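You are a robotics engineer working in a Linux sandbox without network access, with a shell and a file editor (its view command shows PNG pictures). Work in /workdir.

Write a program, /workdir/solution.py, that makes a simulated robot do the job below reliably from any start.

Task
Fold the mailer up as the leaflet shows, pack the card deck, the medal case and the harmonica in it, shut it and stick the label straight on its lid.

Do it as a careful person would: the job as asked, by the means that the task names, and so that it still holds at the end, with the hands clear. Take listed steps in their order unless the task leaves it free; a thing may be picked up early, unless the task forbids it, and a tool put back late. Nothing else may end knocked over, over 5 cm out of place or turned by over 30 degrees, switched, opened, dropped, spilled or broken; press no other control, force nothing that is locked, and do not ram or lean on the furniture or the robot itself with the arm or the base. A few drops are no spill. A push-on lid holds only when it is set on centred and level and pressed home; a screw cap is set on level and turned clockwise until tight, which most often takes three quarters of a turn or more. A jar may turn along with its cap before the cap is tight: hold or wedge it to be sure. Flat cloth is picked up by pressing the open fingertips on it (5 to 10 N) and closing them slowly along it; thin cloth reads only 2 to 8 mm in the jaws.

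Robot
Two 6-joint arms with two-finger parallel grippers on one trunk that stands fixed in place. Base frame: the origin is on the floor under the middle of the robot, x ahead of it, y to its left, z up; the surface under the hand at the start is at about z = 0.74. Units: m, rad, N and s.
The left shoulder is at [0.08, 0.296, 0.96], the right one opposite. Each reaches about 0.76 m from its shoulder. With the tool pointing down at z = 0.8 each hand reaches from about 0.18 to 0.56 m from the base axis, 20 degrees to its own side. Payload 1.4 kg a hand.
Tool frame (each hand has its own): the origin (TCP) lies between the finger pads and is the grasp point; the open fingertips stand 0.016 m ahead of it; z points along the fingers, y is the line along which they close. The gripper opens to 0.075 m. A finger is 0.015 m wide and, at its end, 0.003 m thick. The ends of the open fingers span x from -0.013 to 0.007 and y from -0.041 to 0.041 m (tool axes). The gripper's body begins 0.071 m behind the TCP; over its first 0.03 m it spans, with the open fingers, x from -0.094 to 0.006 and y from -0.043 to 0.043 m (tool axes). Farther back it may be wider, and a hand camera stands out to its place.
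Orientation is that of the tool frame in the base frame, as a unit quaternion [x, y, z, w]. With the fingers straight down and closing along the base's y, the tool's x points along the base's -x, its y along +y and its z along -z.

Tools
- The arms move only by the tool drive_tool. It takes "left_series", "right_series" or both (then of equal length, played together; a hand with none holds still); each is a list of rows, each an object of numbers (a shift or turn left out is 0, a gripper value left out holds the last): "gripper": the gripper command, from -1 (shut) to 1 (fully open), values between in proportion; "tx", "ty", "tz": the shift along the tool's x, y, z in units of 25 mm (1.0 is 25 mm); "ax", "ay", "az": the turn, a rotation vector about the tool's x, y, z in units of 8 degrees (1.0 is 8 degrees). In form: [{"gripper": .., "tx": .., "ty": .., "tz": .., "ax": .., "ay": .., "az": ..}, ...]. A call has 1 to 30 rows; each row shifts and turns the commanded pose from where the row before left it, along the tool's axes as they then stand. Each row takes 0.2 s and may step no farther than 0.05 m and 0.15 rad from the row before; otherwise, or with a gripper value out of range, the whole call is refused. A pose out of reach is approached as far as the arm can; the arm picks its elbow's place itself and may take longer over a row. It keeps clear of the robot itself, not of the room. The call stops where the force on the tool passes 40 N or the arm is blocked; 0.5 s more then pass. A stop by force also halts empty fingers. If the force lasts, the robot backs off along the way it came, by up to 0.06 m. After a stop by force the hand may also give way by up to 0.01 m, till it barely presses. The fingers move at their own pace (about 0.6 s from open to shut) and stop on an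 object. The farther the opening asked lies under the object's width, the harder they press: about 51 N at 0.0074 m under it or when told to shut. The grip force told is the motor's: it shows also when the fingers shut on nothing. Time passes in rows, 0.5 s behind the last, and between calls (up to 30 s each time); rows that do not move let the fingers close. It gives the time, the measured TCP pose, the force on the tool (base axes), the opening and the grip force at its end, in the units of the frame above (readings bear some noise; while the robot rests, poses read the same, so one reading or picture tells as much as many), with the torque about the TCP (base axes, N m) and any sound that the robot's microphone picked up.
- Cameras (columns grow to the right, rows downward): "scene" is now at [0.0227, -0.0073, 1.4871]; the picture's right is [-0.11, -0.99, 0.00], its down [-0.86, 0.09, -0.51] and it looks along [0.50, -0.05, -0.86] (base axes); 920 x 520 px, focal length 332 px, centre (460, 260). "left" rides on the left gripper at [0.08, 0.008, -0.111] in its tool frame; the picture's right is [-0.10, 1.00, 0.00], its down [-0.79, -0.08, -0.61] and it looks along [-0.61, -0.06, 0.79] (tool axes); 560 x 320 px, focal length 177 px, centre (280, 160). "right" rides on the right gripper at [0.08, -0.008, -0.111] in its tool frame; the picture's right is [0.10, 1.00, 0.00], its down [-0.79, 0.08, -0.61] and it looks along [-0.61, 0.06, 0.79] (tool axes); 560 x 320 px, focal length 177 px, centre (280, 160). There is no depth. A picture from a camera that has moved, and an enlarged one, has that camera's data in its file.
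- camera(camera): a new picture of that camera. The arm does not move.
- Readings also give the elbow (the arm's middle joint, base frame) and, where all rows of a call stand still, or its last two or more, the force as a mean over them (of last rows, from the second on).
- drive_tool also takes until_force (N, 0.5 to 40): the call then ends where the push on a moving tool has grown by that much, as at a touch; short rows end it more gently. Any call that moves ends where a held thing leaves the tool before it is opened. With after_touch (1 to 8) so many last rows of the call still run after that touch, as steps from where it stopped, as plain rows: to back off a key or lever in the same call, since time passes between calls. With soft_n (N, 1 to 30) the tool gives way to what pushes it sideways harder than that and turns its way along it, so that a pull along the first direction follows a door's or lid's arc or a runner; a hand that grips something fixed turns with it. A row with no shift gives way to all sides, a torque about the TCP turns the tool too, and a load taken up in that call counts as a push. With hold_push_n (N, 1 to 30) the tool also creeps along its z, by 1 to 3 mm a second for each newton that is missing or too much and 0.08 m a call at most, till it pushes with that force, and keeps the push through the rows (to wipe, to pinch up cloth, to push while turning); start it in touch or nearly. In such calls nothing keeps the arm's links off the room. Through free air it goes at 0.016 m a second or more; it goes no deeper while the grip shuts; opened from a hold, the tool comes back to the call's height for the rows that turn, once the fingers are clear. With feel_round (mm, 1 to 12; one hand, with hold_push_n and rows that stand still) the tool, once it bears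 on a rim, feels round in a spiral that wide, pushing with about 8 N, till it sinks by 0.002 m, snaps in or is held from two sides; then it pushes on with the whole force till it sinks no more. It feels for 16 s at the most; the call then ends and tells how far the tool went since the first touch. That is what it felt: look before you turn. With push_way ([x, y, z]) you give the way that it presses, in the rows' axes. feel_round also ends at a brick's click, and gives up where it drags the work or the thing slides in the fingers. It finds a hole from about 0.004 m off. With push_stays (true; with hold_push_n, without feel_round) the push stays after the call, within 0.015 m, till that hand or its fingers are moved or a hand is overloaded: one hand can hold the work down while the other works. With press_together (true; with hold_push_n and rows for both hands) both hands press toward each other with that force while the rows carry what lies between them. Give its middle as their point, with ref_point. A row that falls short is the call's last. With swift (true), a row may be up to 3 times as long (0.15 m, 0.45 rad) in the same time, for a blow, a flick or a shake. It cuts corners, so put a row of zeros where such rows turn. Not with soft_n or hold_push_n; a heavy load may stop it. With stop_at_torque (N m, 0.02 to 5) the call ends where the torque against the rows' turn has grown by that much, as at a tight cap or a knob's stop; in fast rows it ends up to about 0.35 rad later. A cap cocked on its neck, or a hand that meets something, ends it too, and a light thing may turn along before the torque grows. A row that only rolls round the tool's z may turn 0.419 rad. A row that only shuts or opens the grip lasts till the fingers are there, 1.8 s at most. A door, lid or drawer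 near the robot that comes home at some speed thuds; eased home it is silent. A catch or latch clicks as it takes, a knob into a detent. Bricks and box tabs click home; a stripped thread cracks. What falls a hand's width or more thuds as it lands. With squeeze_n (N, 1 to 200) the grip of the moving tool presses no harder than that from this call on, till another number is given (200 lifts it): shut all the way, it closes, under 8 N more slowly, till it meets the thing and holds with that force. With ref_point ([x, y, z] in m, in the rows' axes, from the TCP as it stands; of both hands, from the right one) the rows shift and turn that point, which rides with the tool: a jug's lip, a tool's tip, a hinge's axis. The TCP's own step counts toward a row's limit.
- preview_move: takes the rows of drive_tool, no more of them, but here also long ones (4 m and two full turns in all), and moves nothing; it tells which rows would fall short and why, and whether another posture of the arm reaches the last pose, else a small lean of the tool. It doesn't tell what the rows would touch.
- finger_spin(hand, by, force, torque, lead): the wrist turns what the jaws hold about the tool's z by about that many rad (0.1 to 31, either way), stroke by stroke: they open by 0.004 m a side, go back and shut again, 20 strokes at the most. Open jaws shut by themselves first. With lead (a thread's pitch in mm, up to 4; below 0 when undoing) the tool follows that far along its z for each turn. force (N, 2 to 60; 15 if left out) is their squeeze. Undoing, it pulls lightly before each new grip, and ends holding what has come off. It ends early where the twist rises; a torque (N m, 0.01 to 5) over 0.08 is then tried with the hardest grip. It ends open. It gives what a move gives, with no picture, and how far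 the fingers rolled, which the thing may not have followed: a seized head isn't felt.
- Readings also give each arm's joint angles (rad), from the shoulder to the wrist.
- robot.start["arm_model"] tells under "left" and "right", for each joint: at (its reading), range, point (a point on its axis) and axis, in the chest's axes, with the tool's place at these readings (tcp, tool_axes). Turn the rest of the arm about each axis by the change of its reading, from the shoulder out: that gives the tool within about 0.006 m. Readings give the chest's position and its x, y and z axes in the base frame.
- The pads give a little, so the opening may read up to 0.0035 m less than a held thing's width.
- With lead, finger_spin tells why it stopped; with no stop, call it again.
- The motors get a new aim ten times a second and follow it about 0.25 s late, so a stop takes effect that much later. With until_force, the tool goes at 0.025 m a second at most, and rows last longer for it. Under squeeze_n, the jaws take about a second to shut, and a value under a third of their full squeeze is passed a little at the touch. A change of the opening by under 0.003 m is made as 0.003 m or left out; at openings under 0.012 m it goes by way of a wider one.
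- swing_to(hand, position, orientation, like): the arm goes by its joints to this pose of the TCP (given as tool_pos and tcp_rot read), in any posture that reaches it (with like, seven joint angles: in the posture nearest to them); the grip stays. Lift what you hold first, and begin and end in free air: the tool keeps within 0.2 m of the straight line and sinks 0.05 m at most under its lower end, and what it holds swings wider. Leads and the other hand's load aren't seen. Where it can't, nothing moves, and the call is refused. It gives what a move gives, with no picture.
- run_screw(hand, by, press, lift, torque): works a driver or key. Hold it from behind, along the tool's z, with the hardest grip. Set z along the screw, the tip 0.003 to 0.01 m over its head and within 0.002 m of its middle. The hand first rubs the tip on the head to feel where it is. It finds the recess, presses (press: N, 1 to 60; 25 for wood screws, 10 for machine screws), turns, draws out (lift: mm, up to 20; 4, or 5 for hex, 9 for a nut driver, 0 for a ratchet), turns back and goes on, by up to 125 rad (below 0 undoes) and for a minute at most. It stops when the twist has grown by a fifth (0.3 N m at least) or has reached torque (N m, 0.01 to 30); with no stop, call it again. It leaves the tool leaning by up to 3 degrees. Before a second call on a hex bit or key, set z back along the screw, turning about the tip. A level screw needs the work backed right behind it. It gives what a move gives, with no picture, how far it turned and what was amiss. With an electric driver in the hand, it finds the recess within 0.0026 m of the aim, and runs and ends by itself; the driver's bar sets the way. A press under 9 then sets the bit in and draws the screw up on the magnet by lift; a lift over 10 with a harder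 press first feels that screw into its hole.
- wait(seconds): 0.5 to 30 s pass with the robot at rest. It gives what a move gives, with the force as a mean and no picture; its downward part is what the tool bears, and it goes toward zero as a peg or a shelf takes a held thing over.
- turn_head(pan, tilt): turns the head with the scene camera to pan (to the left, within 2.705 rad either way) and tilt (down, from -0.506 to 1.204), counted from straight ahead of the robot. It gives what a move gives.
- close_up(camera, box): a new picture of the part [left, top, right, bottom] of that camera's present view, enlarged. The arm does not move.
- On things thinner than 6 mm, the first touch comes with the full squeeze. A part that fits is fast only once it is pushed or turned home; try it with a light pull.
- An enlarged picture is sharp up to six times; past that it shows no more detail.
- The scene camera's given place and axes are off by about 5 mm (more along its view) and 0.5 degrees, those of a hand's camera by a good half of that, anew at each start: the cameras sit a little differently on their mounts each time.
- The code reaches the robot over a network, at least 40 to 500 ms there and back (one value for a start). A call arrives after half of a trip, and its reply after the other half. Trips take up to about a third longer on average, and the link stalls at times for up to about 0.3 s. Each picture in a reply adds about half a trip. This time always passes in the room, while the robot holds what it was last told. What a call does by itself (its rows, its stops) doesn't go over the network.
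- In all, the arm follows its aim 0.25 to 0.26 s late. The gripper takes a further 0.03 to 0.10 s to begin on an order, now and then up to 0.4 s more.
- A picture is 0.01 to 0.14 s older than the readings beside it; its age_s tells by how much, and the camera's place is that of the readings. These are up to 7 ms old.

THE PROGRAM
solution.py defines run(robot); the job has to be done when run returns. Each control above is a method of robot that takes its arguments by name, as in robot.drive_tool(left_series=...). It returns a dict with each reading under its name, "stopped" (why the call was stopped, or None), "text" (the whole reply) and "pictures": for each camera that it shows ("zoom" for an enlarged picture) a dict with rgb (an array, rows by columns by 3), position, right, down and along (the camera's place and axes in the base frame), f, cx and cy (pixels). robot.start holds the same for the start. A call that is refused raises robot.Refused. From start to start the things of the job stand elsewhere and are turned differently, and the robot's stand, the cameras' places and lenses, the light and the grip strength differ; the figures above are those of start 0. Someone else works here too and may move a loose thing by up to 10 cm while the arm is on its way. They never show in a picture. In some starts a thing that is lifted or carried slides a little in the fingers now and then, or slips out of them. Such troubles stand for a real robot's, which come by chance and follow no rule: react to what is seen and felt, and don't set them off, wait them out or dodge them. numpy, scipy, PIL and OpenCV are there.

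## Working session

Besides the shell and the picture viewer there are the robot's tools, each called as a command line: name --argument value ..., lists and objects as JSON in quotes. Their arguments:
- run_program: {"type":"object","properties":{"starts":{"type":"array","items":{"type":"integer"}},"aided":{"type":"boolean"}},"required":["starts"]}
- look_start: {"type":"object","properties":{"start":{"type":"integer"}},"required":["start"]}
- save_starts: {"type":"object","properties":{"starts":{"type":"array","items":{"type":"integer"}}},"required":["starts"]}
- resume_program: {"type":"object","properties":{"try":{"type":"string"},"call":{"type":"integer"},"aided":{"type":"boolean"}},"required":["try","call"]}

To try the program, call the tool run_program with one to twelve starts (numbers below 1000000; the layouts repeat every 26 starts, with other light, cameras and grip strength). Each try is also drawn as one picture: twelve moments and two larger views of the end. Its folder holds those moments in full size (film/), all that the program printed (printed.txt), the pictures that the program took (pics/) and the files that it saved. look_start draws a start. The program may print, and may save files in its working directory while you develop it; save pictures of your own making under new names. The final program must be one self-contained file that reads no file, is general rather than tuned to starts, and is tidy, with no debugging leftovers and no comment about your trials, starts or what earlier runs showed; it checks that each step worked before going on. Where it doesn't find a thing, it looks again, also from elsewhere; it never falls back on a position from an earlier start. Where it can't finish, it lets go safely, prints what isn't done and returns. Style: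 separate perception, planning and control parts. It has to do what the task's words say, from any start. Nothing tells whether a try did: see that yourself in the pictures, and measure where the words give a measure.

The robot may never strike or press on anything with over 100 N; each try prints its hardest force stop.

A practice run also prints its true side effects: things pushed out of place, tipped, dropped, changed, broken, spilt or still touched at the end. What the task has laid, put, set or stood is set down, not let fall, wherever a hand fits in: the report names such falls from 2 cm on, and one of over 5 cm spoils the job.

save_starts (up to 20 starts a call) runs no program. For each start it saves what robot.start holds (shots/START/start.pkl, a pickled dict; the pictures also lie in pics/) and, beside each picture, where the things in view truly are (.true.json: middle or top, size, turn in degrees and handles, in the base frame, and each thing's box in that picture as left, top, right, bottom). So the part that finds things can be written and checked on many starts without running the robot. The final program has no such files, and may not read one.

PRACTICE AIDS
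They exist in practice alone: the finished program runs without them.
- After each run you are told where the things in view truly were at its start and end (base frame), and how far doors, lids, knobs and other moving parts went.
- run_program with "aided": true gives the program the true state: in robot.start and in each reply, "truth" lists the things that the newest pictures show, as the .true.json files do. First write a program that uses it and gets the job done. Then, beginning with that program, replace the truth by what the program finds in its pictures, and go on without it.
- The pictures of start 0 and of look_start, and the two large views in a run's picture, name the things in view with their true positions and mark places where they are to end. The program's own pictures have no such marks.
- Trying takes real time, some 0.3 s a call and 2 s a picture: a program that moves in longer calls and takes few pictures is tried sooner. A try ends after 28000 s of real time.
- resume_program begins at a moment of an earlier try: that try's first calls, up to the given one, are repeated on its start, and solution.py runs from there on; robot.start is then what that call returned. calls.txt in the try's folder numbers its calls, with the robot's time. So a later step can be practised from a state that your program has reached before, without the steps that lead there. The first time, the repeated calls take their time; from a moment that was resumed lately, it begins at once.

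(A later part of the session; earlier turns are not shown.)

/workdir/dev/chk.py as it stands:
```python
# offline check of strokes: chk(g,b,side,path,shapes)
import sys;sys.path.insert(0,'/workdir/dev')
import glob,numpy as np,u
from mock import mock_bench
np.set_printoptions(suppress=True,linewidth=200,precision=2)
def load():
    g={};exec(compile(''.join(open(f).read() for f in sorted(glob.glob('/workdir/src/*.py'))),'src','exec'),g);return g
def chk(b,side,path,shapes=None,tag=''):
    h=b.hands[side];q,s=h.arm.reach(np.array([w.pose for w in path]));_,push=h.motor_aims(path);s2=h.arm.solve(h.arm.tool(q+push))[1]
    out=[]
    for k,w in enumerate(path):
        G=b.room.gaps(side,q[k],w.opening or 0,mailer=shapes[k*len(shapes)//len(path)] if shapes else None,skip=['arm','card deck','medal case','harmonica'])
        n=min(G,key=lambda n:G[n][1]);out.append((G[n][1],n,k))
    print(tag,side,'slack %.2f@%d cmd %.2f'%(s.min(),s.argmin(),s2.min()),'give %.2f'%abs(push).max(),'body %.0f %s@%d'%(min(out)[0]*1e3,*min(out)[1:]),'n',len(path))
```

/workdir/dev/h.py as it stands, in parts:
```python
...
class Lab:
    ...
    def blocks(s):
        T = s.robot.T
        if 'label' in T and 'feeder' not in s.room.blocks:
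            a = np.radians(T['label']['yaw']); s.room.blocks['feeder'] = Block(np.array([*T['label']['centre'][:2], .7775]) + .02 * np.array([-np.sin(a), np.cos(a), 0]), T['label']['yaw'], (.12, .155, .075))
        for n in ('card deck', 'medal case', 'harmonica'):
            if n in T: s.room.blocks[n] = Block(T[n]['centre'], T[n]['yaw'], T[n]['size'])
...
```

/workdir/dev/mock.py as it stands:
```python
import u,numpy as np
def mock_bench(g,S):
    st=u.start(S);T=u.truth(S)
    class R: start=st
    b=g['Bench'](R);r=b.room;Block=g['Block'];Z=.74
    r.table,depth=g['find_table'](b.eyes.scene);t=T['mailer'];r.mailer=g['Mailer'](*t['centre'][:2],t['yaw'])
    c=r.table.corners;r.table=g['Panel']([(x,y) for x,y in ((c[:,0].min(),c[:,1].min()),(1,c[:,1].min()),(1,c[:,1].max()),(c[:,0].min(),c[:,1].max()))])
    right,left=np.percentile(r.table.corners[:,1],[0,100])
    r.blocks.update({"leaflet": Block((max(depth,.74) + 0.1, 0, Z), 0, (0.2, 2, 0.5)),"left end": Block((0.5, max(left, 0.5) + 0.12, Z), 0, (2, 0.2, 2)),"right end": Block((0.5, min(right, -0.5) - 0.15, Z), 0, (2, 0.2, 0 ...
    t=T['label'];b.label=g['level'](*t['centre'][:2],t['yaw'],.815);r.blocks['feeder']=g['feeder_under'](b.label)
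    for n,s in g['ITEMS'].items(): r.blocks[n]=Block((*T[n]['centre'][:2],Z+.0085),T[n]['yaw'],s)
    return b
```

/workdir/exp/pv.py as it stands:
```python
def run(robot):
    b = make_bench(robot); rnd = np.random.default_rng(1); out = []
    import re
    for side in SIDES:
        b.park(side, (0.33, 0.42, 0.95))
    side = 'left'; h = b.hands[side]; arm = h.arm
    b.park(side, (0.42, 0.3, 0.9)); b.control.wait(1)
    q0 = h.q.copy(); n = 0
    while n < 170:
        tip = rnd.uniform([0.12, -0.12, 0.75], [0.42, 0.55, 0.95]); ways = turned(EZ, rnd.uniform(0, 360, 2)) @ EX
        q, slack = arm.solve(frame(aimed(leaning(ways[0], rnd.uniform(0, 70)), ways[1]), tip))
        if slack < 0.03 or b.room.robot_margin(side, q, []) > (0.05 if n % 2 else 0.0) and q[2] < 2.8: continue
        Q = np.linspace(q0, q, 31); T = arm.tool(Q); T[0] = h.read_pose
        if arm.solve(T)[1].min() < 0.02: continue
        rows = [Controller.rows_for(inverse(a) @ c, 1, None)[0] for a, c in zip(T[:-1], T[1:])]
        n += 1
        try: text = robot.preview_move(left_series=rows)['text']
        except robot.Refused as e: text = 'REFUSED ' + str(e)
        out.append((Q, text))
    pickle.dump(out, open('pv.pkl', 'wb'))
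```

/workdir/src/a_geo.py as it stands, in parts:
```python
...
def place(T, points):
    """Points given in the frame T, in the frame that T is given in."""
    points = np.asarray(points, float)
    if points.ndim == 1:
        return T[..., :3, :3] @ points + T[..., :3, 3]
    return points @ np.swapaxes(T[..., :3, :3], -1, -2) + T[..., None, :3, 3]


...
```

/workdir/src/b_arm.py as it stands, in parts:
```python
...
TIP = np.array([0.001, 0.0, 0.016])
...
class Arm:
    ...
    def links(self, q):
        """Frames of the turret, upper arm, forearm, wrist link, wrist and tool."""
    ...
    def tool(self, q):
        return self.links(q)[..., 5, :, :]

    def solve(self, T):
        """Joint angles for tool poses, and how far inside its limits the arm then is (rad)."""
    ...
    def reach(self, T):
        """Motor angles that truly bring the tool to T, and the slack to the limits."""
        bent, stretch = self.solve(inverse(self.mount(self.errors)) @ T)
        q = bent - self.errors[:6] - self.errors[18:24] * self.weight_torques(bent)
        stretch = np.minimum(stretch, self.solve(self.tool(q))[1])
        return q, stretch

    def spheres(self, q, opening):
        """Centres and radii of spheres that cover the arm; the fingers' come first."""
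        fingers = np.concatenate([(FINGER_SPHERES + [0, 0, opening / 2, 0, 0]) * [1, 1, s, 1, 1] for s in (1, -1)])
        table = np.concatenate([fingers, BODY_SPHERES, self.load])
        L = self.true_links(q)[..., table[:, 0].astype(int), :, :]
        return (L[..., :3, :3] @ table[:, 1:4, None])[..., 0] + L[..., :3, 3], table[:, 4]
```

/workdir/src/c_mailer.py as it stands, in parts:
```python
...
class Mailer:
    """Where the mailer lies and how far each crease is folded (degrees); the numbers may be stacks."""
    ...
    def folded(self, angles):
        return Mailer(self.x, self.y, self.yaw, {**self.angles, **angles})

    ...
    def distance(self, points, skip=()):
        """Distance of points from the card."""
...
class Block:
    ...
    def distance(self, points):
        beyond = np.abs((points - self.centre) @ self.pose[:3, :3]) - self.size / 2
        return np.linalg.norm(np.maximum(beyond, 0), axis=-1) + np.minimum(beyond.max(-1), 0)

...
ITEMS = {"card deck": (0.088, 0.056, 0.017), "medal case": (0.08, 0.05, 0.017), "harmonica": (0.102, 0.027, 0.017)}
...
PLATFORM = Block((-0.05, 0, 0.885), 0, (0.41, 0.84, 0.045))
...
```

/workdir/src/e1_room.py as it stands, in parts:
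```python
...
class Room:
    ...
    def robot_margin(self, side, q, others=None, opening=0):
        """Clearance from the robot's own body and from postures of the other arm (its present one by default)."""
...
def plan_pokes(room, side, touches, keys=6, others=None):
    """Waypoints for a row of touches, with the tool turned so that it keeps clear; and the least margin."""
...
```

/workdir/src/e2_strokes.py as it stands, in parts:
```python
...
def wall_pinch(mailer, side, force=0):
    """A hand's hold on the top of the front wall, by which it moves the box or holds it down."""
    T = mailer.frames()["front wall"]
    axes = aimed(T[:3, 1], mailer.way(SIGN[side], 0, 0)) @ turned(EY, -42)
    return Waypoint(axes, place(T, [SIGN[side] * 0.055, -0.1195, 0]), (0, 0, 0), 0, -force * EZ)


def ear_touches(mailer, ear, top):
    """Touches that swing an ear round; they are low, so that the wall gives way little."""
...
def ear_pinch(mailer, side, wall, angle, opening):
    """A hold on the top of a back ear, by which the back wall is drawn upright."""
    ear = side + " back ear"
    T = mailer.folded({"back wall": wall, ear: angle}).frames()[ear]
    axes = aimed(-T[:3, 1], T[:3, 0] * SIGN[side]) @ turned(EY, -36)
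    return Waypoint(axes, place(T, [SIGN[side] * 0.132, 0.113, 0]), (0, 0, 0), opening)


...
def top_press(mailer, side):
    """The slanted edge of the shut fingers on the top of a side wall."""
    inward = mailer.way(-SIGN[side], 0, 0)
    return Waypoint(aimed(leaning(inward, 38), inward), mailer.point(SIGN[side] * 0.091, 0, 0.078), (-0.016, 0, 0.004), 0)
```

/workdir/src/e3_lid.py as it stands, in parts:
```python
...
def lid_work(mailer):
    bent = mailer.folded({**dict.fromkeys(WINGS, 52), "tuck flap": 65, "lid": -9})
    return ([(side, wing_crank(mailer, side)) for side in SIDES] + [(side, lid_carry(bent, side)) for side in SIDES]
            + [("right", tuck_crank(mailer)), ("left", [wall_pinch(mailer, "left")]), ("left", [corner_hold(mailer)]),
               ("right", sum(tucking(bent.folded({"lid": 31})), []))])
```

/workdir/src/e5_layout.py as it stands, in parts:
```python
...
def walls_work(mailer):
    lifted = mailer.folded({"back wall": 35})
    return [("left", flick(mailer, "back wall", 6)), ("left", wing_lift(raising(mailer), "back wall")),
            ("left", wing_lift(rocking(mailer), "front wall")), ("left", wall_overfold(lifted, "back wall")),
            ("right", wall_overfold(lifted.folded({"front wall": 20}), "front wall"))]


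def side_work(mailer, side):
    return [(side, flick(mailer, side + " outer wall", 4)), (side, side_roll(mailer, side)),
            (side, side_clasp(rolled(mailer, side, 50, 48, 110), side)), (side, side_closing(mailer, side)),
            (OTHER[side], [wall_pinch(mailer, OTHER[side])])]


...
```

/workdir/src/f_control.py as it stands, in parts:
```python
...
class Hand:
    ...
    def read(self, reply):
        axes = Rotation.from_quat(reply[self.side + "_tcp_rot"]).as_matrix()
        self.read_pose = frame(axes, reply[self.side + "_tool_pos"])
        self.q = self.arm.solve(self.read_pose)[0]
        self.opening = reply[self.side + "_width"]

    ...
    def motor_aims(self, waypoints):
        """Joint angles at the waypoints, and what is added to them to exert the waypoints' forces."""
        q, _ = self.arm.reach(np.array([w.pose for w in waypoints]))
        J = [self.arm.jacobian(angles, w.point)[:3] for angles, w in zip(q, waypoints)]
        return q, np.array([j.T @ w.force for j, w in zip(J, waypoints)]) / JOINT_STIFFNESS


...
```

```bash
cd /workdir && cat > dev/q7.py <<'E'
from chk import *
import pickle,re
g=load();b=mock_bench(g,3);arm=b.hands['left'].arm
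o=pickle.load(open(glob.glob('/workdir/runs/074*/pv.pkl')[0],'rb'))
free=[];hit=[]
for Q,t in o:
    m=re.search(r'row (\d+): ([^;]*)',t)
    if not m: free+=list(Q[10:]);continue
    k=int(m[1])
    if 'body' in m[2]: hit.append(Q[k]);free+=list(Q[max(10,k-6):k])
    else: print(m[2],end='|')
free=np.array(free);hit=np.array(hit);print(len(free),len(hit))
def gap(q):
    c,r=arm.spheres(q,.075);d=np.minimum(g['PLATFORM'].distance(c),g['TRUNK'].distance(c))-r;return d.min(-1),d.argmin(-1)
gh,ih=gap(hit);gf,_=gap(free)
print('free min gaps',np.sort(gf)[:60:4]*1e3)
L=np.r_[[6]*g['FINGER_COUNT'],g['BODY_SPHERES'][:,0]]
for k in np.argsort(-gh)[::2]: print(hit[k],'%.0f'%(gh[k]*1e3),int(L[ih[k]]),arm.links(hit[k])[4,:3,3].round(2))
pickle.dump((free,hit),open('/workdir/dev/pv.pkl','wb'))
E
python3 dev/q7.py
```

```text
2235 89
free min gaps [-51.45 -41.23 -38.42 -35.81 -34.25 -33.88 -33.39 -32.71 -31.64 -30.15 -29.62 -27.4  -26.76 -26.01 -24.98]
[ 0.19 -0.67  2.36  1.2   2.04  0.31] 57 6 [0.18 0.28 1.13]
[-1.12  0.66  2.11  0.89  1.36  0.62] 41 6 [0.19 0.56 0.9 ]
[-0.11 -0.72  2.47  1.24  2.25  0.9 ] 35 6 [0.17 0.31 1.1 ]
[-0.55 -0.94  2.43  1.29  1.43  0.91] 30 6 [0.12 0.34 1.13]
[-0.99 -0.57  2.33  1.35  1.22 -0.08] 27 6 [0.13 0.41 1.12]
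[ 0.31  0.49  2.17  1.1   1.36 -0.03] 19 6 [0.32 0.22 0.94]
[-0.43  0.66  2.3   0.81  1.39  0.33] 15 5 [0.28 0.4  0.88]
[ 0.8   0.89  1.53  1.22  0.79 -0.4 ] 14 6 [0.34 0.02 0.92]
[ 1.09  0.62  1.92  0.59  1.57 -1.08] 13 5 [ 0.23 -0.02  0.93]
[ 1.05  0.38  2.42  0.08  1.77 -1.19] 10 4 [0.2  0.06 0.92]
[ 0.77  0.3   2.34  0.48  1.3  -0.46] 9 6 [0.25 0.11 0.95]
[1.   0.77 1.47 0.85 0.99 0.49] 9 6 [ 0.29 -0.07  0.97]
[ 0.75  0.35  2.4   0.81  2.07 -1.51] 7 6 [0.23 0.14 0.94]
[1.11 0.79 1.47 1.19 1.5  0.77] 5 6 [ 0.24 -0.07  0.97]
[-0.7   0.08  2.55  0.53  1.43  0.43] 4 6 [0.22 0.44 0.97]
[-0.73  0.23  2.51  0.81  0.95  1.15] 3 6 [0.21 0.43 0.95]
[-1.12 -0.2   2.49  0.74  1.56  1.03] 3 6 [0.15 0.48 1.03]
[ 0.37  0.39  2.4   1.47  1.95 -1.25] 2 5 [0.24 0.23 0.96]
[ 0.56 -0.03  2.63  0.45  1.45 -0.61] -0 6 [0.23 0.2  0.97]
[-0.61  0.14  2.41  0.82  1.52 -1.45] -0 6 [0.25 0.43 0.98]
[-0.56  0.26  2.38  1.05  1.12 -0.13] -1 6 [0.25 0.42 0.96]
[-0.61  0.18  2.45  0.84  1.3   0.09] -2 6 [0.24 0.42 0.97]
[ 1.26  1.16  1.29  1.34  2.22 -0.54] -3 3 [ 0.19 -0.1   0.86]
[ 0.86  0.59  1.8   1.23  0.5  -1.08] -4 6 [0.28 0.04 0.98]
[0.54 0.36 2.13 1.21 1.48 1.16] -5 6 [0.29 0.16 0.99]
[ 1.17  0.59  1.58  0.79  1.43 -0.14] -7 6 [ 0.22 -0.08  1.02]
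[0.37 0.72 2.   1.48 1.62 0.88] -8 6 [0.32 0.2  0.92]
[ 0.85  0.01  2.36  0.73  1.58 -0.23] -9 6 [0.22 0.12 1.02]
[1.21 0.62 1.49 1.   1.64 0.61] -10 6 [ 0.21 -0.09  1.03]
[ 0.36 -0.46  2.63  0.9   1.68  0.74] -11 6 [0.19 0.25 1.03]
[0.62 0.2  2.52 0.48 1.45 1.03] -11 5 [0.24 0.17 0.95]
[ 1.31  1.2   1.07  1.36  2.24 -0.41] -13 4 [ 0.18 -0.14  0.88]
[ 0.18 -0.54  2.83  0.54  1.25  1.06] -14 6 [0.19 0.28 1.  ]
[ 1.01  0.27  2.21  0.94  1.81 -0.33] -16 6 [0.2  0.07 0.99]
[ 1.37 -0.13  2.52  1.29  2.11 -1.17] -17 6 [0.09 0.14 1.02]
[ 0.77 -0.34  2.6   0.78  1.71 -0.58] -19 6 [0.18 0.18 1.03]
[0.9  0.32 2.25 0.75 1.75 1.86] -21 5 [0.23 0.08 0.97]
[ 1.33  0.51  1.68  1.27  1.52 -1.5 ] -22 6 [ 0.15 -0.05  1.03]
[ 0.49  0.22  2.53  0.27  0.87 -0.16] -23 5 [0.27 0.19 0.94]
[ 1.23  0.28  2.06  0.84  1.51 -1.6 ] -25 6 [0.16 0.01 1.01]
[1.   0.21 2.42 0.95 2.08 1.13] -26 5 [0.18 0.12 0.97]
[0.72 0.11 2.61 0.3  1.84 0.87] -28 5 [0.22 0.16 0.95]
[ 1.5   0.77  1.33  1.18  2.02 -1.08] -34 6 [ 0.09 -0.13  1.  ]
[ 1.35  0.04  2.46  1.19  1.85 -1.49] -35 6 [0.1  0.12 1.  ]
[ 1.59  0.14  2.4   0.95  2.09 -1.17] -49 3 [0.06 0.08 0.98]
```

```bash
cd /workdir && python3 - <<'E'
s=open('exp/pv.py').read()
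a=s.index("        tip = rnd");b=s.index("        Q = np")
s=s[:a]+"""        q = rnd.uniform([-.7, 0.0, 2.55, -1.4, .5, -1.5], [.8, 1.0, 3.05, .3, 2.6, 1.5])
        if place(arm.tool(q), TIP)[2] < .74 or b.room.robot_margin(side, q, []) < -.005: continue
"""+s[b:]
open('exp/pv.py','w').write(s.replace('170','130'))
E
dev/mk pv
```

```text
(no output)
```

run_program --starts '[3]' --aided true

```text
start 3: the program ran to its end; ended at 34 s after 134 calls; force stops 0; side effects: none; picture: runs/075_start3/film.png
truly, at the start (base frame, m): mailer middle [0.328, -0.069, 0.741], turned -108.0 degrees; card deck middle [0.415, 0.39, 0.748], turned 166.0 degrees; mailer inside top [0.332, -0.071, 0.743], turned -108.0 degrees; medal case middle [0.487, 0.222, 0.748], turned -22.0 degrees; harmonica middle [0.244, -0.434, 0.748], turned 170.0 degrees; label middle [0.351, -0.479, 0.815], turned -103.0 degrees; mailer left front ear middle [0.277, 0.075, 0.741], turned to -0.0 degrees (shut 90.0, open 0.0); mailer right back ear middle [0.379, -0.214, 0.741], turned to 0.0 degrees (shut 90.0, open 0.0); mailer right wall top middle [0.273, -0.235, 0.741], turned to 0.0 degrees (shut 90.0, open 0.0); mailer right outer wall middle [0.286, -0.198, 0.741], turned to -0.0 degrees (shut 90.0, open 0.0); mailer right inner wall middle [0.261, -0.273, 0.741], turned to 0.0 degrees (shut 90.0, open 0.0); mailer front wall middle [0.238, -0.04, 0.741], turned to -0.0 degrees (shut 90.0, open 0.0); mailer left outer wall middle [0.371, 0.059, 0.741], turned to -0.0 degrees (shut 90.0, open 0.0); mailer left wall top middle [0.383, 0.097, 0.741], turned to 0.0 degrees (shut 90.0, open 0.0); mailer right lid wing middle [0.472, -0.238, 0.741], turned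 to 0.0 degrees (shut 90.0, open 0.0); mailer left inner wall middle [0.395, 0.134, 0.741], turned to 0.0 degrees (shut 90.0, open 0.0)
truly, at the end (base frame, m): mailer middle [0.328, -0.069, 0.741], turned -108.0 degrees; card deck middle [0.415, 0.39, 0.748], turned 166.0 degrees; mailer inside top [0.332, -0.071, 0.743], turned -108.0 degrees; medal case middle [0.487, 0.222, 0.748], turned -22.0 degrees; harmonica middle [0.244, -0.434, 0.748], turned 170.0 degrees; label middle [0.351, -0.479, 0.815], turned -103.0 degrees; label feeder middle [0.388, -0.488, 0.777], turned -103.0 degrees; mailer left inner wall middle [0.395, 0.134, 0.741], turned to 0.0 degrees (shut 90.0, open 0.0); mailer left wall top middle [0.383, 0.097, 0.741], turned to 0.0 degrees (shut 90.0, open 0.0); mailer right inner wall middle [0.261, -0.273, 0.741], turned to 0.0 degrees (shut 90.0, open 0.0); mailer right wall top middle [0.273, -0.235, 0.741], turned to 0.0 degrees (shut 90.0, open 0.0); mailer left outer wall middle [0.371, 0.059, 0.741], turned to -0.0 degrees (shut 90.0, open 0.0); mailer right back ear middle [0.379, -0.214, 0.741], turned to 0.0 degrees (shut 90.0, open 0.0); mailer left front ear middle [0.277, 0.075, 0.741], turned to -0.0 degrees (shut 90.0, open 0.0); mailer right outer wall middle [0.286, -0.198, 0.741], turned to -0.0 degrees (shut 90.0, open 0.0); mailer right lid wing middle [0.472, -0.238, 0.741], turned to 0.0 degrees (shut 90.0, open 0.0)
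truly, parts that move: mailer left front ear turns from 90 (shut) to 0 (open) degrees: -0 at the start, -0 to -0 on the way, -0 at the end; mailer right back ear turns from 90 (shut) to 0 (open) degrees: 0 at the start, 0 to 0 on the way, 0 at the end; mailer right wall top turns from 90 (shut) to 0 (open) degrees: 0 at the start, 0 to 0 on the way, 0 at the end; mailer right outer wall turns from 90 (shut) to 0 (open) degrees: -0 at the start, -0 to -0 on the way, -0 at the end; mailer right inner wall turns from 90 (shut) to 0 (open) degrees: 0 at the start, 0 to 0 on the way, 0 at the end; mailer front wall turns from 90 (shut) to 0 (open) degrees: -0 at the start, -0 to -0 on the way, -0 at the end; mailer left outer wall turns from 90 (shut) to 0 (open) degrees: -0 at the start, -0 to -0 on the way, -0 at the end; mailer left wall top turns from 90 (shut) to 0 (open) degrees: 0 at the start, 0 to 0 on the way, 0 at the end
```

```bash
cd /workdir && sed -i 's/074/075/; s/\[::2\]/[::1][:45]/; s/dev\/pv.pkl/dev\/pv2.pkl/' dev/q7.py && python3 dev/q7.py
```

```text
2655 5
free min gaps [ 6.31 17.14 19.47 22.13 23.22 24.3  25.4  26.48 27.75 28.72 30.42 30.9  32.42 32.93 33.18]
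[ 0.03  0.46  2.82 -0.79  0.62  0.21] 37 5 [0.27 0.29 0.89]
[-0.19  0.32  2.86 -0.74  2.02 -0.37] 31 5 [0.26 0.34 0.91]
[-0.26  0.08  2.74 -0.2   2.5   0.27] 19 5 [0.27 0.35 0.95]
[-0.18  0.49  2.47  0.24  0.92 -0.29] 11 5 [0.3  0.34 0.89]
[-0.05  0.27  2.72  0.29  2.51 -1.25] -2 6 [0.24 0.31 0.91]
```

```bash
cd /workdir && cat > dev/q8.py <<'E'
from chk import *
import pickle
g=load();b=mock_bench(g,3);arm=b.hands['left'].arm
A=[pickle.load(open('/workdir/dev/'+f,'rb')) for f in('pv.pkl','pv2.pkl')]
free=np.r_[A[0][0],A[1][0]];hit=np.r_[A[0][1],A[1][1],[[.01,.42,2.84,-.81,.93,.24]]]
P=g['PLATFORM'];T=g['TRUNK']
def gap(q):
    c,r=arm.spheres(q,.075);d=np.minimum(P.distance(c),T.distance(c))-r;return d
cam=lambda q:g['place'](arm.tool(q),[.087,0,-.12])
d=gap(hit)
for k in np.argsort(-d.min(1))[:16]:
    i=d[k].argmin();c,r=arm.spheres(hit[k],.075)
    print(hit[k],'gap %.0f'%(d[k,i]*1e3),'sphere',i,c[i].round(3),'cam',cam(hit[k]).round(3),'%.0f'%(P.distance(cam(hit[k]))*1e3))
c=cam(free);dc=P.distance(c)
for k in np.argsort(dc)[:60:4]: print('free',free[k],c[k].round(3),'%.0f'%(dc[k]*1e3))
E
python3 dev/q8.py
```

```text
[ 0.19 -0.67  2.36  1.2   2.04  0.31] gap 57 sphere 40 [0.2  0.31 0.94] cam [0.08 0.28 1.04] 130
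[-0.5   0.55  2.57 -0.49  2.18 -0.23] gap 48 sphere 110 [0.17 0.42 0.8 ] cam [0.17 0.42 0.8 ] 69
[ 0.01  0.42  2.84 -0.81  0.93  0.24] gap 42 sphere 119 [0.22 0.28 0.95] cam [0.18 0.25 0.8 ] 68
[-1.12  0.66  2.11  0.89  1.36  0.62] gap 41 sphere 33 [0.14 0.46 0.83] cam [0.22 0.43 0.92] 64
[ 0.52  0.9   2.24  0.79  1.96 -0.45] gap 37 sphere 110 [0.21 0.29 0.9 ] cam [0.21 0.29 0.9 ] 58
[ 0.03  0.46  2.82 -0.79  0.62  0.21] gap 37 sphere 110 [0.17 0.24 0.81] cam [0.17 0.24 0.81] 58
[-0.11 -0.72  2.47  1.24  2.25  0.9 ] gap 35 sphere 0 [0.12 0.41 0.94] cam [0.11 0.25 0.99] 82
[ 0.39  0.79  2.3   0.88  2.11 -0.39] gap 34 sphere 73 [0.17 0.28 0.82] cam [0.21 0.31 0.93] 59
[-0.19  0.32  2.86 -0.74  2.02 -0.37] gap 31 sphere 110 [0.17 0.38 0.81] cam [0.17 0.38 0.81] 52
[-0.55 -0.94  2.43  1.29  1.43  0.91] gap 30 sphere 0 [0.15 0.31 0.94] cam [0.12 0.21 1.07] 161
[0.2  0.63 2.32 0.76 1.17 1.11] gap 29 sphere 33 [0.19 0.22 0.83] cam [0.23 0.14 0.92] 70
[-0.99 -0.57  2.33  1.35  1.22 -0.08] gap 27 sphere 0 [0.13 0.36 0.94] cam [0.07 0.3  1.07] 163
[ 0.43 -1.06  2.52  1.21  1.71 -1.25] gap 24 sphere 41 [0.17 0.31 0.93] cam [0.15 0.4  1.06] 157
[-0.26  0.08  2.74 -0.2   2.5   0.27] gap 19 sphere 110 [0.18 0.35 0.83] cam [0.18 0.35 0.83] 40
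[ 0.31  0.49  2.17  1.1   1.36 -0.03] gap 19 sphere 45 [0.17 0.19 0.85] cam [0.19 0.25 0.98] 82
[-0.39 -0.45  2.61  0.52  1.37 -0.03] gap 17 sphere 110 [0.13 0.33 0.94] cam [0.13 0.33 0.94] 38
free [0.87 0.41 2.24 0.88 2.24 0.87] [0.12 0.15 0.89] -21
free [0.65 0.13 2.52 0.35 1.82 0.79] [0.13 0.14 0.88] -18
free [-0.23  0.2   2.59  0.38  1.54 -0.11] [0.13 0.33 0.89] -15
free [1.23 0.26 2.2  0.38 2.2  1.84] [ 0.11 -0.08  0.89] -13
free [1.41 1.03 1.2  1.14 2.65 0.32] [ 0.14 -0.02  0.9 ] -12
free [0.81 0.41 2.2  0.88 2.19 0.81] [0.13 0.15 0.9 ] -11
free [-0.6   0.22  2.5   0.42  1.58 -0.43] [0.12 0.41 0.9 ] -9
free [1.07 0.55 1.91 0.72 1.66 1.56] [ 0.12 -0.07  0.9 ] -6
free [0.78 0.4  2.18 0.89 2.16 0.78] [0.14 0.15 0.9 ] -6
free [-0.55  0.23  2.44  0.46  1.58 -0.4 ] [0.14 0.41 0.91] -3
free [0.12 0.13 2.53 0.62 1.99 0.52] [0.14 0.25 0.91] -1
free [-0.53  0.24  2.41  0.48  1.58 -0.38] [0.15 0.41 0.91] 0
free [-0.21  0.22  2.49  0.45  1.55 -0.1 ] [0.16 0.33 0.9 ] 3
free [ 0.97  0.01  2.56 -0.42  1.94  0.79] [0.16 0.03 0.89] 4
free [ 0.48  0.22  2.5   0.29  0.9  -0.15] [0.16 0.23 0.88] 5
```

```bash
cd /workdir && cat > dev/q9.py <<'E'
from chk import *
import pickle,re
g=load();b=mock_bench(g,3);arm=b.hands['left'].arm
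o=sum([pickle.load(open(glob.glob('/workdir/runs/%s*/pv.pkl'%r)[0],'rb')) for r in('074','075')],[])
P=g['PLATFORM'];T=g['TRUNK']
def gap(q):
    c,r=arm.spheres(q,.075);return (np.minimum(P.distance(c),T.distance(c))-r)
n=0
for Q,t in o:
    m=re.search(r'row ([\d, ]+) \(row (\d+): (.*)',t)
    if m:
        k=int(m[2]);G=gap(Q).min(1)
        if G[k]>.025: print(m[1][:40],'|',k,m[3][30:90],Q[k],(G[k-2:k+2]*1e3).round())
        n+=int(m[1].split(',')[0])!=k
print(n)
print(sorted(round(gap(Q).min()*1e3) for Q,t in o if 'every' in t)[:30])
E
python3 dev/q9.py
```

```text
28, 29, 30 | 28  body; short by 0.009 m and 0.035 rad; no clear posture reac [-0.11 -0.72  2.47  1.24  2.25  0.9 ] [41. 38. 35. 29.]
24, 25, 26, 27, 28, 29, 30 | 24  body; short by 0.009 m and 0.07 rad; no clear posture reach [ 0.39  0.79  2.3   0.88  2.11 -0.39] [44. 39. 34. 29.]
23, 24, 25, 26, 27, 28, 29, 30 | 23  body; short by 0.006 m and 0.035 rad; no clear posture reac [-0.99 -0.57  2.33  1.35  1.22 -0.08] [31. 29. 27. 24.]
23, 24, 25, 26, 27, 28, 29, 30 | 23  body; short by 0.01 m and 0.07 rad; no clear posture reache [ 0.52  0.9   2.24  0.79  1.96 -0.45] [45. 41. 37. 34.]
24, 25, 26, 27, 28, 29, 30 | 24  body; short by 0.008 m and 0.052 rad; no clear posture reac [0.2  0.63 2.32 0.76 1.17 1.11] [45. 37. 29. 23.]
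16, 17, 18, 19, 20, 21, 22, 23, 24, 25,  | 16  body; short by 0.011 m and 0.105 rad; no clear posture reac [-1.12  0.66  2.11  0.89  1.36  0.62] [50. 44. 41. 36.]
25, 26, 27, 28, 29, 30 | 25  body; short by 0.008 m and 0.052 rad; no clear posture reac [-0.55 -0.94  2.43  1.29  1.43  0.91] [40. 35. 30. 25.]
19, 20, 21, 22, 23, 24, 25, 26, 27, 28,  | 19  body; short by 0.006 m and 0.017 rad; no clear posture reac [ 0.19 -0.67  2.36  1.2   2.04  0.31] [76. 66. 57. 48.]
22, 23, 24, 25, 26, 27, 28, 29, 30 | 22  body; short by 0.01 m and 0.035 rad; no clear posture reach [-0.5   0.55  2.57 -0.49  2.18 -0.23] [51. 49. 48. 49.]
28, 29, 30 | 28  body; short by 0.01 m and 0.017 rad; no clear posture reach [-0.19  0.32  2.86 -0.74  2.02 -0.37] [36. 33. 31. 31.]
30 | 30  body; short by 0.012 m and 0.035 rad; no clear posture reac [ 0.03  0.46  2.82 -0.79  0.62  0.21] [41. 39. 37.]
0
[-51, -43, -42, -41, -41, -37, -34, -32, -30, -30, -30, -30, -27, -26, -25, -23, -21, -16, -10, -10, -9, -6, -6, -3, -3, -1, -1, -1, 0, 2]
```

```bash
cd /workdir && cat > dev/q10.py <<'E'
from chk import *
g=load();globals().update(g);b=mock_bench(g,3);room=b.room
for n in list(ITEMS)+['feeder']: del room.blocks[n]
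def cam(side,path):
    h=b.hands[side];q,p=h.motor_aims(path);return min(PLATFORM.distance(place(h.arm.tool(x),[.087,0,-.12])).min() for x in(q,q+p))*1e3
def slack(side,path):
    h=b.hands[side];q,s=h.arm.reach(np.array([w.pose for w in path]));_,p=h.motor_aims(path);return min(s.min(),h.arm.solve(h.arm.tool(q+p))[1].min())
m=Mailer(.413,.002,-51)
print('walls',[(s[0],'%.0f %.2f'%(cam(s,p),slack(s,p))) for s,p in walls_work(m)])
m=Mailer(.425,0,-90).folded({"back wall": 88, "front wall": 88})
print('lid',[(s[0],'%.0f %.2f'%(cam(s,p),slack(s,p))) for s,p in lid_work(m)])
side='left'
for x,y,yaw in((.395,0,-90),(.41,0,-90),(.425,0,-90),(.44,0,-90),(.41,0,-100),(.425,0,-100),(.41,0,-80),(.425,0,-80),(.425,.03,-90),(.425,-.03,-90)):
    m=room.mailer=Mailer(x,y,yaw).folded({"back wall": 80, "front wall": 88})
    o=b.hands['right'];w=wall_pinch(m,'right',15);q,p=o.motor_aims([w]);others=[(q[0],0),(q[0]+p[0],0)]
    out=[]
    for e in(' back ear',' front ear'):
        path,mg=plan_pokes(room,side,ear_touches(m,side+e,142),others=others);out.append('%.0f/%.0f'%(mg*1e3,cam(side,path)) if path else None)
    print(x,y,yaw,out,[('%.0f %.2f'%(cam(s,p),slack(s,p))) for s,p in side_work(m,side)+[(side,[ear_pinch(m,side,80,80,0),ear_pinch(m,side,93,92,0)]),(side,[top_press(m,side)])]])
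E
python3 dev/q10.py
```

```text
walls [('l', '257 0.22'), ('l', '164 0.56'), ('l', '178 0.59'), ('l', '186 0.49'), ('r', '179 0.35')]
lid [('l', '121 0.58'), ('r', '121 0.58'), ('l', '112 0.26'), ('r', '112 0.26'), ('r', '286 0.10'), ('l', '210 0.90'), ('l', '218 0.24'), ('r', '197 0.56')]
0.395 0 -90 ['11/191', '13/56'] ['154 0.65', '96 0.67', '103 0.67', '123 0.84', '180 0.77', '120 0.90', '251 0.19']
0.41 0 -90 ['11/206', '13/71'] ['169 0.62', '111 0.73', '118 0.74', '137 0.90', '195 0.83', '135 0.95', '265 0.20']
0.425 0 -90 ['11/221', '13/68'] ['184 0.59', '126 0.80', '132 0.80', '151 0.95', '210 0.90', '149 1.01', '280 0.21']
0.44 0 -90 ['11/236', '13/81'] ['199 0.55', '141 0.87', '147 0.87', '165 1.01', '225 0.92', '164 1.07', '294 0.22']
0.41 0 -100 ['9/193', '14/77'] ['210 0.44', '124 1.00', '133 0.82', '153 0.93', '162 0.74', '152 0.98', '280 0.44']
0.425 0 -100 ['3/208', '14/90'] ['224 0.39', '139 1.03', '148 0.82', '167 0.99', '177 0.80', '166 1.04', '294 0.45']
0.41 0 -80 ['11/150', '13/66'] ['128 0.77', '80 0.49', '90 0.50', '124 0.90', '230 0.85', '122 0.95', '251 -0.05']
0.425 0 -80 ['11/165', '13/64'] ['143 0.75', '95 0.55', '105 0.56', '138 0.95', '245 0.85', '136 1.01', '265 -0.04']
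0.425 0.03 -90 ['11/221', '13/68'] ['184 0.56', '125 0.82', '132 0.80', '151 0.87', '210 0.96', '149 0.93', '280 0.31']
0.425 -0.03 -90 ['11/221', '13/68'] ['184 0.60', '126 0.80', '132 0.80', '151 1.05', '210 0.85', '149 1.10', '280 0.12']
```

```bash
cd /workdir && for r in 073_start12 073_start5 073_start9 072_start12; do echo $r; sed -n '/CHECKPOINT 5_back/,$p' runs/$r/log.txt | grep "LOOK\|SETBACK" | cut -c1-170 | head -9; done; ls runs/073_start12/pics | tail -8; cat dev/u.py | head -40
```

```text
073_start12
  LOOK 188 0.423 0.009 -42.5 e+9,-3,-0.5 w0.10 BW=83 LID=2(0)
  LOOK 201 0.430 0.031 -38.5 e-22,-53,-15.5 w0.46 FW=95(21)?11
  SETBACK 206 the jaws have missed the card < fold_side hold_box_at pinch
  LOOK 212 0.445 0.067 -29.1 e-8,-17,-6.1 w0.21 BW=75 RFE=15?4 RBE=0?25 ROW=4?5 RWT=-0?25 RIW=-1?25
  LOOK 213 0.459 0.081 -23.5 e+6,-3,-0.5 w0.19 BW=79 RFE=1?3 RBE=2?2 ROW=1?3 RWT=0?7 RIW=0?8
  SETBACK 217 the jaws have missed the card < fold_side hold_box_at pinch
  LOOK 223 0.461 0.081 -23.3 e+8,-3,-0.3 w0.19 BW=79 RFE=-1?3 RBE=2 ROW=-3?2 RWT=3?16 RIW=4?17
  LOOK 224 0.461 0.081 -23.4 e+8,-3,-0.4 w0.19 BW=79 RFE=-2 RBE=2 ROW=-2 RWT=3?7 RIW=4?8
  SETBACK 228 the jaws have missed the card < fold_side hold_box_at pinch
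073_start5
  LOOK 170 0.410 -0.012 -40.5 e+9,+2,+0.5 w0.10 BW=82 LID=3(1)
  SETBACK 176 the left hand does not get there < press send
  LOOK 182 0.405 -0.004 -41.2 e+8,+3,+0.8 w0.03 FW=12 BW=80 LID=2
  LOOK 183 0.405 -0.004 -41.3 e+8,+3,+0.7 w0.04 FW=11 BW=81 LID=2
  LOOK 196 0.415 0.019 -32.6 e-18,-44,-10.6 w0.43 FW=113(23)?2
  SETBACK 201 the jaws have missed the card < fold_side hold_box_at pinch
  LOOK 207 0.420 0.044 -30.4 e-13,-19,-8.4 w0.20 BW=70(78) RFE=3?19 RBE=1?9 ROW=1?8 RWT=-1?24 RIW=-1?25
  LOOK 208 0.440 0.066 -22.3 e+7,+3,-0.3 w0.19 BW=78(78) RFE=-1?3 RBE=1 ROW=1?2 RWT=-1?7 RIW=-0?8
  SETBACK 212 the jaws have missed the card < fold_side hold_box_at pinch
073_start9
  LOOK 209 0.413 0.006 -41.4 e-4,-8,+0.6 w0.10 BW=81 LID=3(1)
  LOOK 223 0.419 0.030 -33.0 e-34,-48,-9.0 w0.38 FW=70(25)
  LOOK 231 0.430 0.040 -32.5 e-23,-38,-8.5 w0.30 FW=55(25)
  LOOK 239 0.425 0.053 -28.2 e-28,-25,-4.2 w0.19 FW=47(25) BW=76(80)
  SETBACK 239 the front wall does not stay up < fold_long_walls fold_wall_over fold_wall_over
  LOOK 246 0.445 0.071 -23.2 e-5,-7,+0.8 w0.04 FW=24 BW=79 LID=1(1)
  LOOK 247 0.446 0.071 -23.3 e-4,-7,+0.7 w0.04 FW=23 BW=79 LID=1(1)
  SETBACK 252 the right hand has no clear way < fold_long_walls fold_wall_over fold_wall_over go_under tr travel
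  LOOK 258 0.443 0.072 -22.8 e-5,-7,+0.2 w0.04 FW=23 BW=79(78) LID=1(0)
072_start12
  LOOK 201 0.416 0.015 -32.5 e-51,-14,-14.5 w0.48 FW=81(85) BW=28?2 LID=-3(-1)?6 RFE=-1(2)
  LOOK 210 0.422 0.003 -22.8 e-73,+7,-12.8 w0.60 FW=82(96) BW=85 LID=-2(82)?3 TF=-3(2) LBE=-2(1)
  SETBACK 212 the right hand has no clear way < fold_side hold_box_at pinch tr travel
  LOOK 218 0.429 0.003 -11.7 e-66,+5,-2.7 w0.23 BW=85 TF=-2(2) LFE=7?2 LBE=5(1)?3 LOW=-39?4 LWT=-31?18 LIW=-31?16
  LOOK 219 0.425 0.003 -11.8 e-70,+5,-2.8 w0.23 BW=84 LFE=8 LBE=5(1)?2 LOW=-40?3 LWT=-33?7 LIW=-31?7
  SETBACK 220 the right hand has no clear way < fold_side hold_box_at pinch tr travel
  LOOK 225 0.422 0.005 -12.0 e-73,+7,-3.0 w0.21 BW=83 LFE=4 LBE=28(1)?3 LOW=-44?4 LWT=-38?12 LIW=-31?25
  LOOK 226 0.422 0.003 -11.7 e-73,+5,-2.7 w0.19 BW=80 LFE=6 LBE=28(1)?3 LOW=-44?3 LWT=-39?8 LIW=-31?10
  SETBACK 227 the right hand has no clear way < fold_side hold_box_at pinch tr travel
274_zoom.json
274_zoom.png
283_scene.json
283_scene.png
284_zoom.json
284_zoom.png
285_zoom.json
285_zoom.png
import json,pickle,numpy as np,cv2
def loadpic(path):
    path=path.rsplit('.',1)[0] if path.endswith(('.png','.json')) else path
    d=json.load(open(path+'.json'))
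    d={k:(np.array(v,float) if isinstance(v,list) else v) for k,v in d.items()}
    d['rgb']=cv2.imread(path+'.png')[:,:,::-1].copy()
    return d
def proj(p,P):
    P=np.asarray(P,float)-p['position']
    z=P@p['along']
    return np.stack([p['cx']+p['f']*(P@p['right'])/z,p['cy']+p['f']*(P@p['down'])/z],-1)
def back(p,uv,z):
    uv=np.asarray(uv,float)
    d=p['along']+((uv[...,0]-p['cx'])/p['f'])[...,None]*p['right']+((uv[...,1]-p['cy'])/p['f'])[...,None]*p['down']
    t=(z-p['position'][2])/d[...,2]
    return p['position']+t[...,None]*d
def rectify(p,c,yaw,xr,yr,res,z):
    xs=np.arange(xr[0],xr[1],res);ys=np.arange(yr[1],yr[0],-res)
    X,Y=np.meshgrid(xs,ys);a=np.radians(yaw)
    P=np.stack([c[0]+X*np.cos(a)-Y*np.sin(a),c[1]+X*np.sin(a)+Y*np.cos(a),np.full_like(X,z)],-1)
    uv=proj(p,P).astype(np.float32)-0.5
    return cv2.remap(p['rgb'],uv[...,0],uv[...,1],cv2.INTER_CUBIC)
def truth(s):
    T={}
    for c in ['scene','left','right']:
        for t in json.load(open(f'/workdir/shots/{s}/pics/000_{c}.true.json'))['things']: T.setdefault(t['name'],t)
    return T
def start(s): return pickle.load(open(f'/workdir/shots/{s}/start.pkl','rb'))
def save(n,im): cv2.imwrite(n,im[:,:,::-1])
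```

```bash
cd /workdir && grep "LOOK" runs/073_start*/log.txt runs/072_start*/log.txt | awk '{split($7,e,","); x=substr(e[1],2)+0; y=e[2]+0; w=substr($8,2)+0; if (w>=0.12 && x>-8 && x<14 && y>-10 && y<8 && (w<0.185||w>0.195)) print}' | cut -c6-150 | head -40
```

```text
073_start2/log.txt:  LOOK 128 0.416 -0.002 -41.0 e+8,-5,+0.0 w0.15 BW=5(6) LID=-0(-2)
073_start2/log.txt:  LOOK 155 0.417 -0.002 -40.9 e+9,-5,+0.1 w0.16 FW=28(14) BW=6(8) LID=-0(-2)?2
073_start2/log.txt:  LOOK 181 0.415 -0.002 -40.8 e+7,-5,+0.2 w0.14 BW=81 LID=4(1)
073_start3/log.txt:  LOOK 121 0.409 0.001 -43.6 e+7,-4,-0.6 w0.15 BW=6(6) LID=-1(-2)
073_start3/log.txt:  LOOK 148 0.408 0.000 -43.9 e+7,-4,-0.9 w0.15 BW=7(7) LID=-1(-2)
073_start3/log.txt:  LOOK 174 0.408 0.000 -43.5 e+7,-4,-0.5 w0.15 BW=80 LID=3(0) RLW=1(-15)
073_start3/log.txt:  LOOK 196 0.432 0.027 -34.2 e+7,-5,-0.2 w0.22 FW=83(82)
073_start3/log.txt:  LOOK 212 0.392 0.000 -89.8 e+6,-4,+0.2 w0.14 BW=70(73) RBE=84(83) RLW=-2(-15)
073_start3/log.txt:  LOOK 219 0.392 -0.000 -89.8 e+6,-4,+0.2 w0.13 BW=70(73) RFE=89(87)
073_start3/log.txt:  LOOK 228 0.392 0.000 -90.1 e+7,-4,-0.1 w0.13 BW=83(81) LID=5(-1) RBE=84(83) RLW=-3(-15)
073_start3/log.txt:  LOOK 236 0.393 0.000 -89.9 e+8,-4,+0.1 w0.13 RLW=-3(-15) ROW=-0 RWT=1(1)?5 RIW=1(0)?5
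073_start3/log.txt:  LOOK 244 0.393 0.000 -89.8 e+8,-4,+0.2 w0.12 RLW=-4(-15) ROW=4 RWT=3(2)?5 RIW=3(-0)?5
073_start3/log.txt:  LOOK 253 0.392 -0.001 -89.9 e+7,-5,+0.1 w0.12 LID=2(-1) RLW=-4(-15) ROW=49 RWT=54?8 RIW=15(24)?8
073_start3/log.txt:  LOOK 263 0.392 -0.001 -89.8 e+6,-6,-0.8 w0.17 LID=3(-1) RFE=86(90) RBE=83(90) RLW=-4(-15) ROW=90(90) RWT=87(80)?10 RIW=84(99
073_start3/log.txt:  LOOK 279 0.393 0.002 -90.7 e+7,-3,-0.7 w0.17 BW=86 LBE=81(81) LLW=4(1) RFE=86(90) RWT=87(80) RIW=84(99)
072_start12/log.txt:  LOOK 135 0.421 0.008 -42.6 e+8,-3,-0.6 w0.12 BW=5(6) LID=-0(-2)
072_start12/log.txt:  LOOK 162 0.422 0.008 -42.7 e+8,-3,-0.7 w0.12 BW=6(7) LID=-1
072_start12/log.txt:  LOOK 175 0.421 0.008 -42.6 e+8,-3,-0.6 w0.33 BW=32(30)
072_start12/log.txt:  LOOK 187 0.423 0.009 -41.7 e+8,-4,+0.3 w0.17 FW=82(82)
072_start2/log.txt:  LOOK 120 0.416 -0.002 -41.5 e+8,-4,-0.5 w0.23 BW=0(0) LID=0
072_start2/log.txt:  LOOK 128 0.416 -0.002 -41.5 e+8,-4,-0.5 w0.22 BW=7(7) LID=-2(-2)
072_start2/log.txt:  LOOK 143 0.418 -0.003 -41.1 e+9,-6,-0.1 w0.24 FW=28(13) BW=2(9)
072_start2/log.txt:  LOOK 155 0.418 -0.003 -41.0 e+10,-5,-0.0 w0.26 FW=29(13) BW=7(8) LID=-1(-2)
072_start2/log.txt:  LOOK 168 0.416 -0.002 -41.3 e+7,-4,-0.3 w0.28 FW=28(13) BW=33(32)
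072_start2/log.txt:  LOOK 180 0.421 0.001 -39.3 e+8,-5,-0.3 w0.26 FW=82(81)
072_start2/log.txt:  LOOK 194 0.429 -0.001 -31.3 e+7,-4,-0.3 w0.29 BW=77 LID=3(-0) RLW=-4(-9)
072_start3/log.txt:  LOOK 121 0.404 -0.004 -40.6 e+8,-2,-0.6 w0.26 BW=6(6) LID=-1(-2)
072_start3/log.txt:  LOOK 136 0.405 -0.004 -40.6 e+9,-2,-0.6 w0.17 FW=26(13) BW=2(8)
072_start3/log.txt:  LOOK 148 0.405 -0.004 -40.7 e+9,-1,-0.7 w0.25 FW=17(14) BW=5(8) LID=1(-2)
072_start3/log.txt:  LOOK 161 0.404 -0.004 -40.8 e+8,-2,-0.8 w0.33 BW=32(32)
072_start3/log.txt:  LOOK 174 0.404 -0.004 -40.7 e+8,-2,-0.7 w0.29 FW=83(83)
072_start3/log.txt:  LOOK 188 0.404 -0.004 -40.6 e+8,-2,-0.6 w0.38 BW=82 LID=3(1)
072_start3/log.txt:  LOOK 212 0.399 0.037 -89.8 e+8,-1,-0.8 w0.18 BW=74(76) LFE=89(88)
072_start3/log.txt:  LOOK 221 0.400 0.037 -89.7 e+9,-1,-0.7 w0.16 BW=84(80) LID=5(0) LBE=80(82) LLW=4(0)
072_start3/log.txt:  LOOK 237 0.399 0.036 -89.8 e+8,-2,-0.8 w0.20 LOW=7 LWT=0(1)?5 LIW=1(0)?5
072_start3/log.txt:  LOOK 246 0.398 0.035 -89.6 e+7,-3,-0.6 w0.30 LBE=83(90) LOW=90(90) LWT=21(23)?7 LIW=16(12)?7
072_start3/log.txt:  LOOK 284 0.394 0.033 -89.7 e+6,+7,+0.3 w0.27 BW=84(76) LBE=96(81) LOW=35(21) LWT=41?9 LIW=13(11)?9
072_start3/log.txt:  LOOK 293 0.396 0.031 -90.2 e+8,+5,-0.2 w0.25 BW=84(76) LBE=94(81) LOW=13(11) LWT=41?9 LIW=12(7)?9
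072_start3/log.txt:  LOOK 302 0.396 0.026 -89.7 e+8,-2,-0.7 w0.16 LBE=91(61) LLW=3(-0) LOW=12(11) LWT=42?8 LIW=12(11)?8
072_start3/log.txt:  LOOK 311 0.395 0.030 -89.4 e+7,-3,-0.4 w0.17 BW=84(78) LBE=94(46) LLW=3(-2) LOW=11(10) LWT=15(16)?9 LIW=7?9
```

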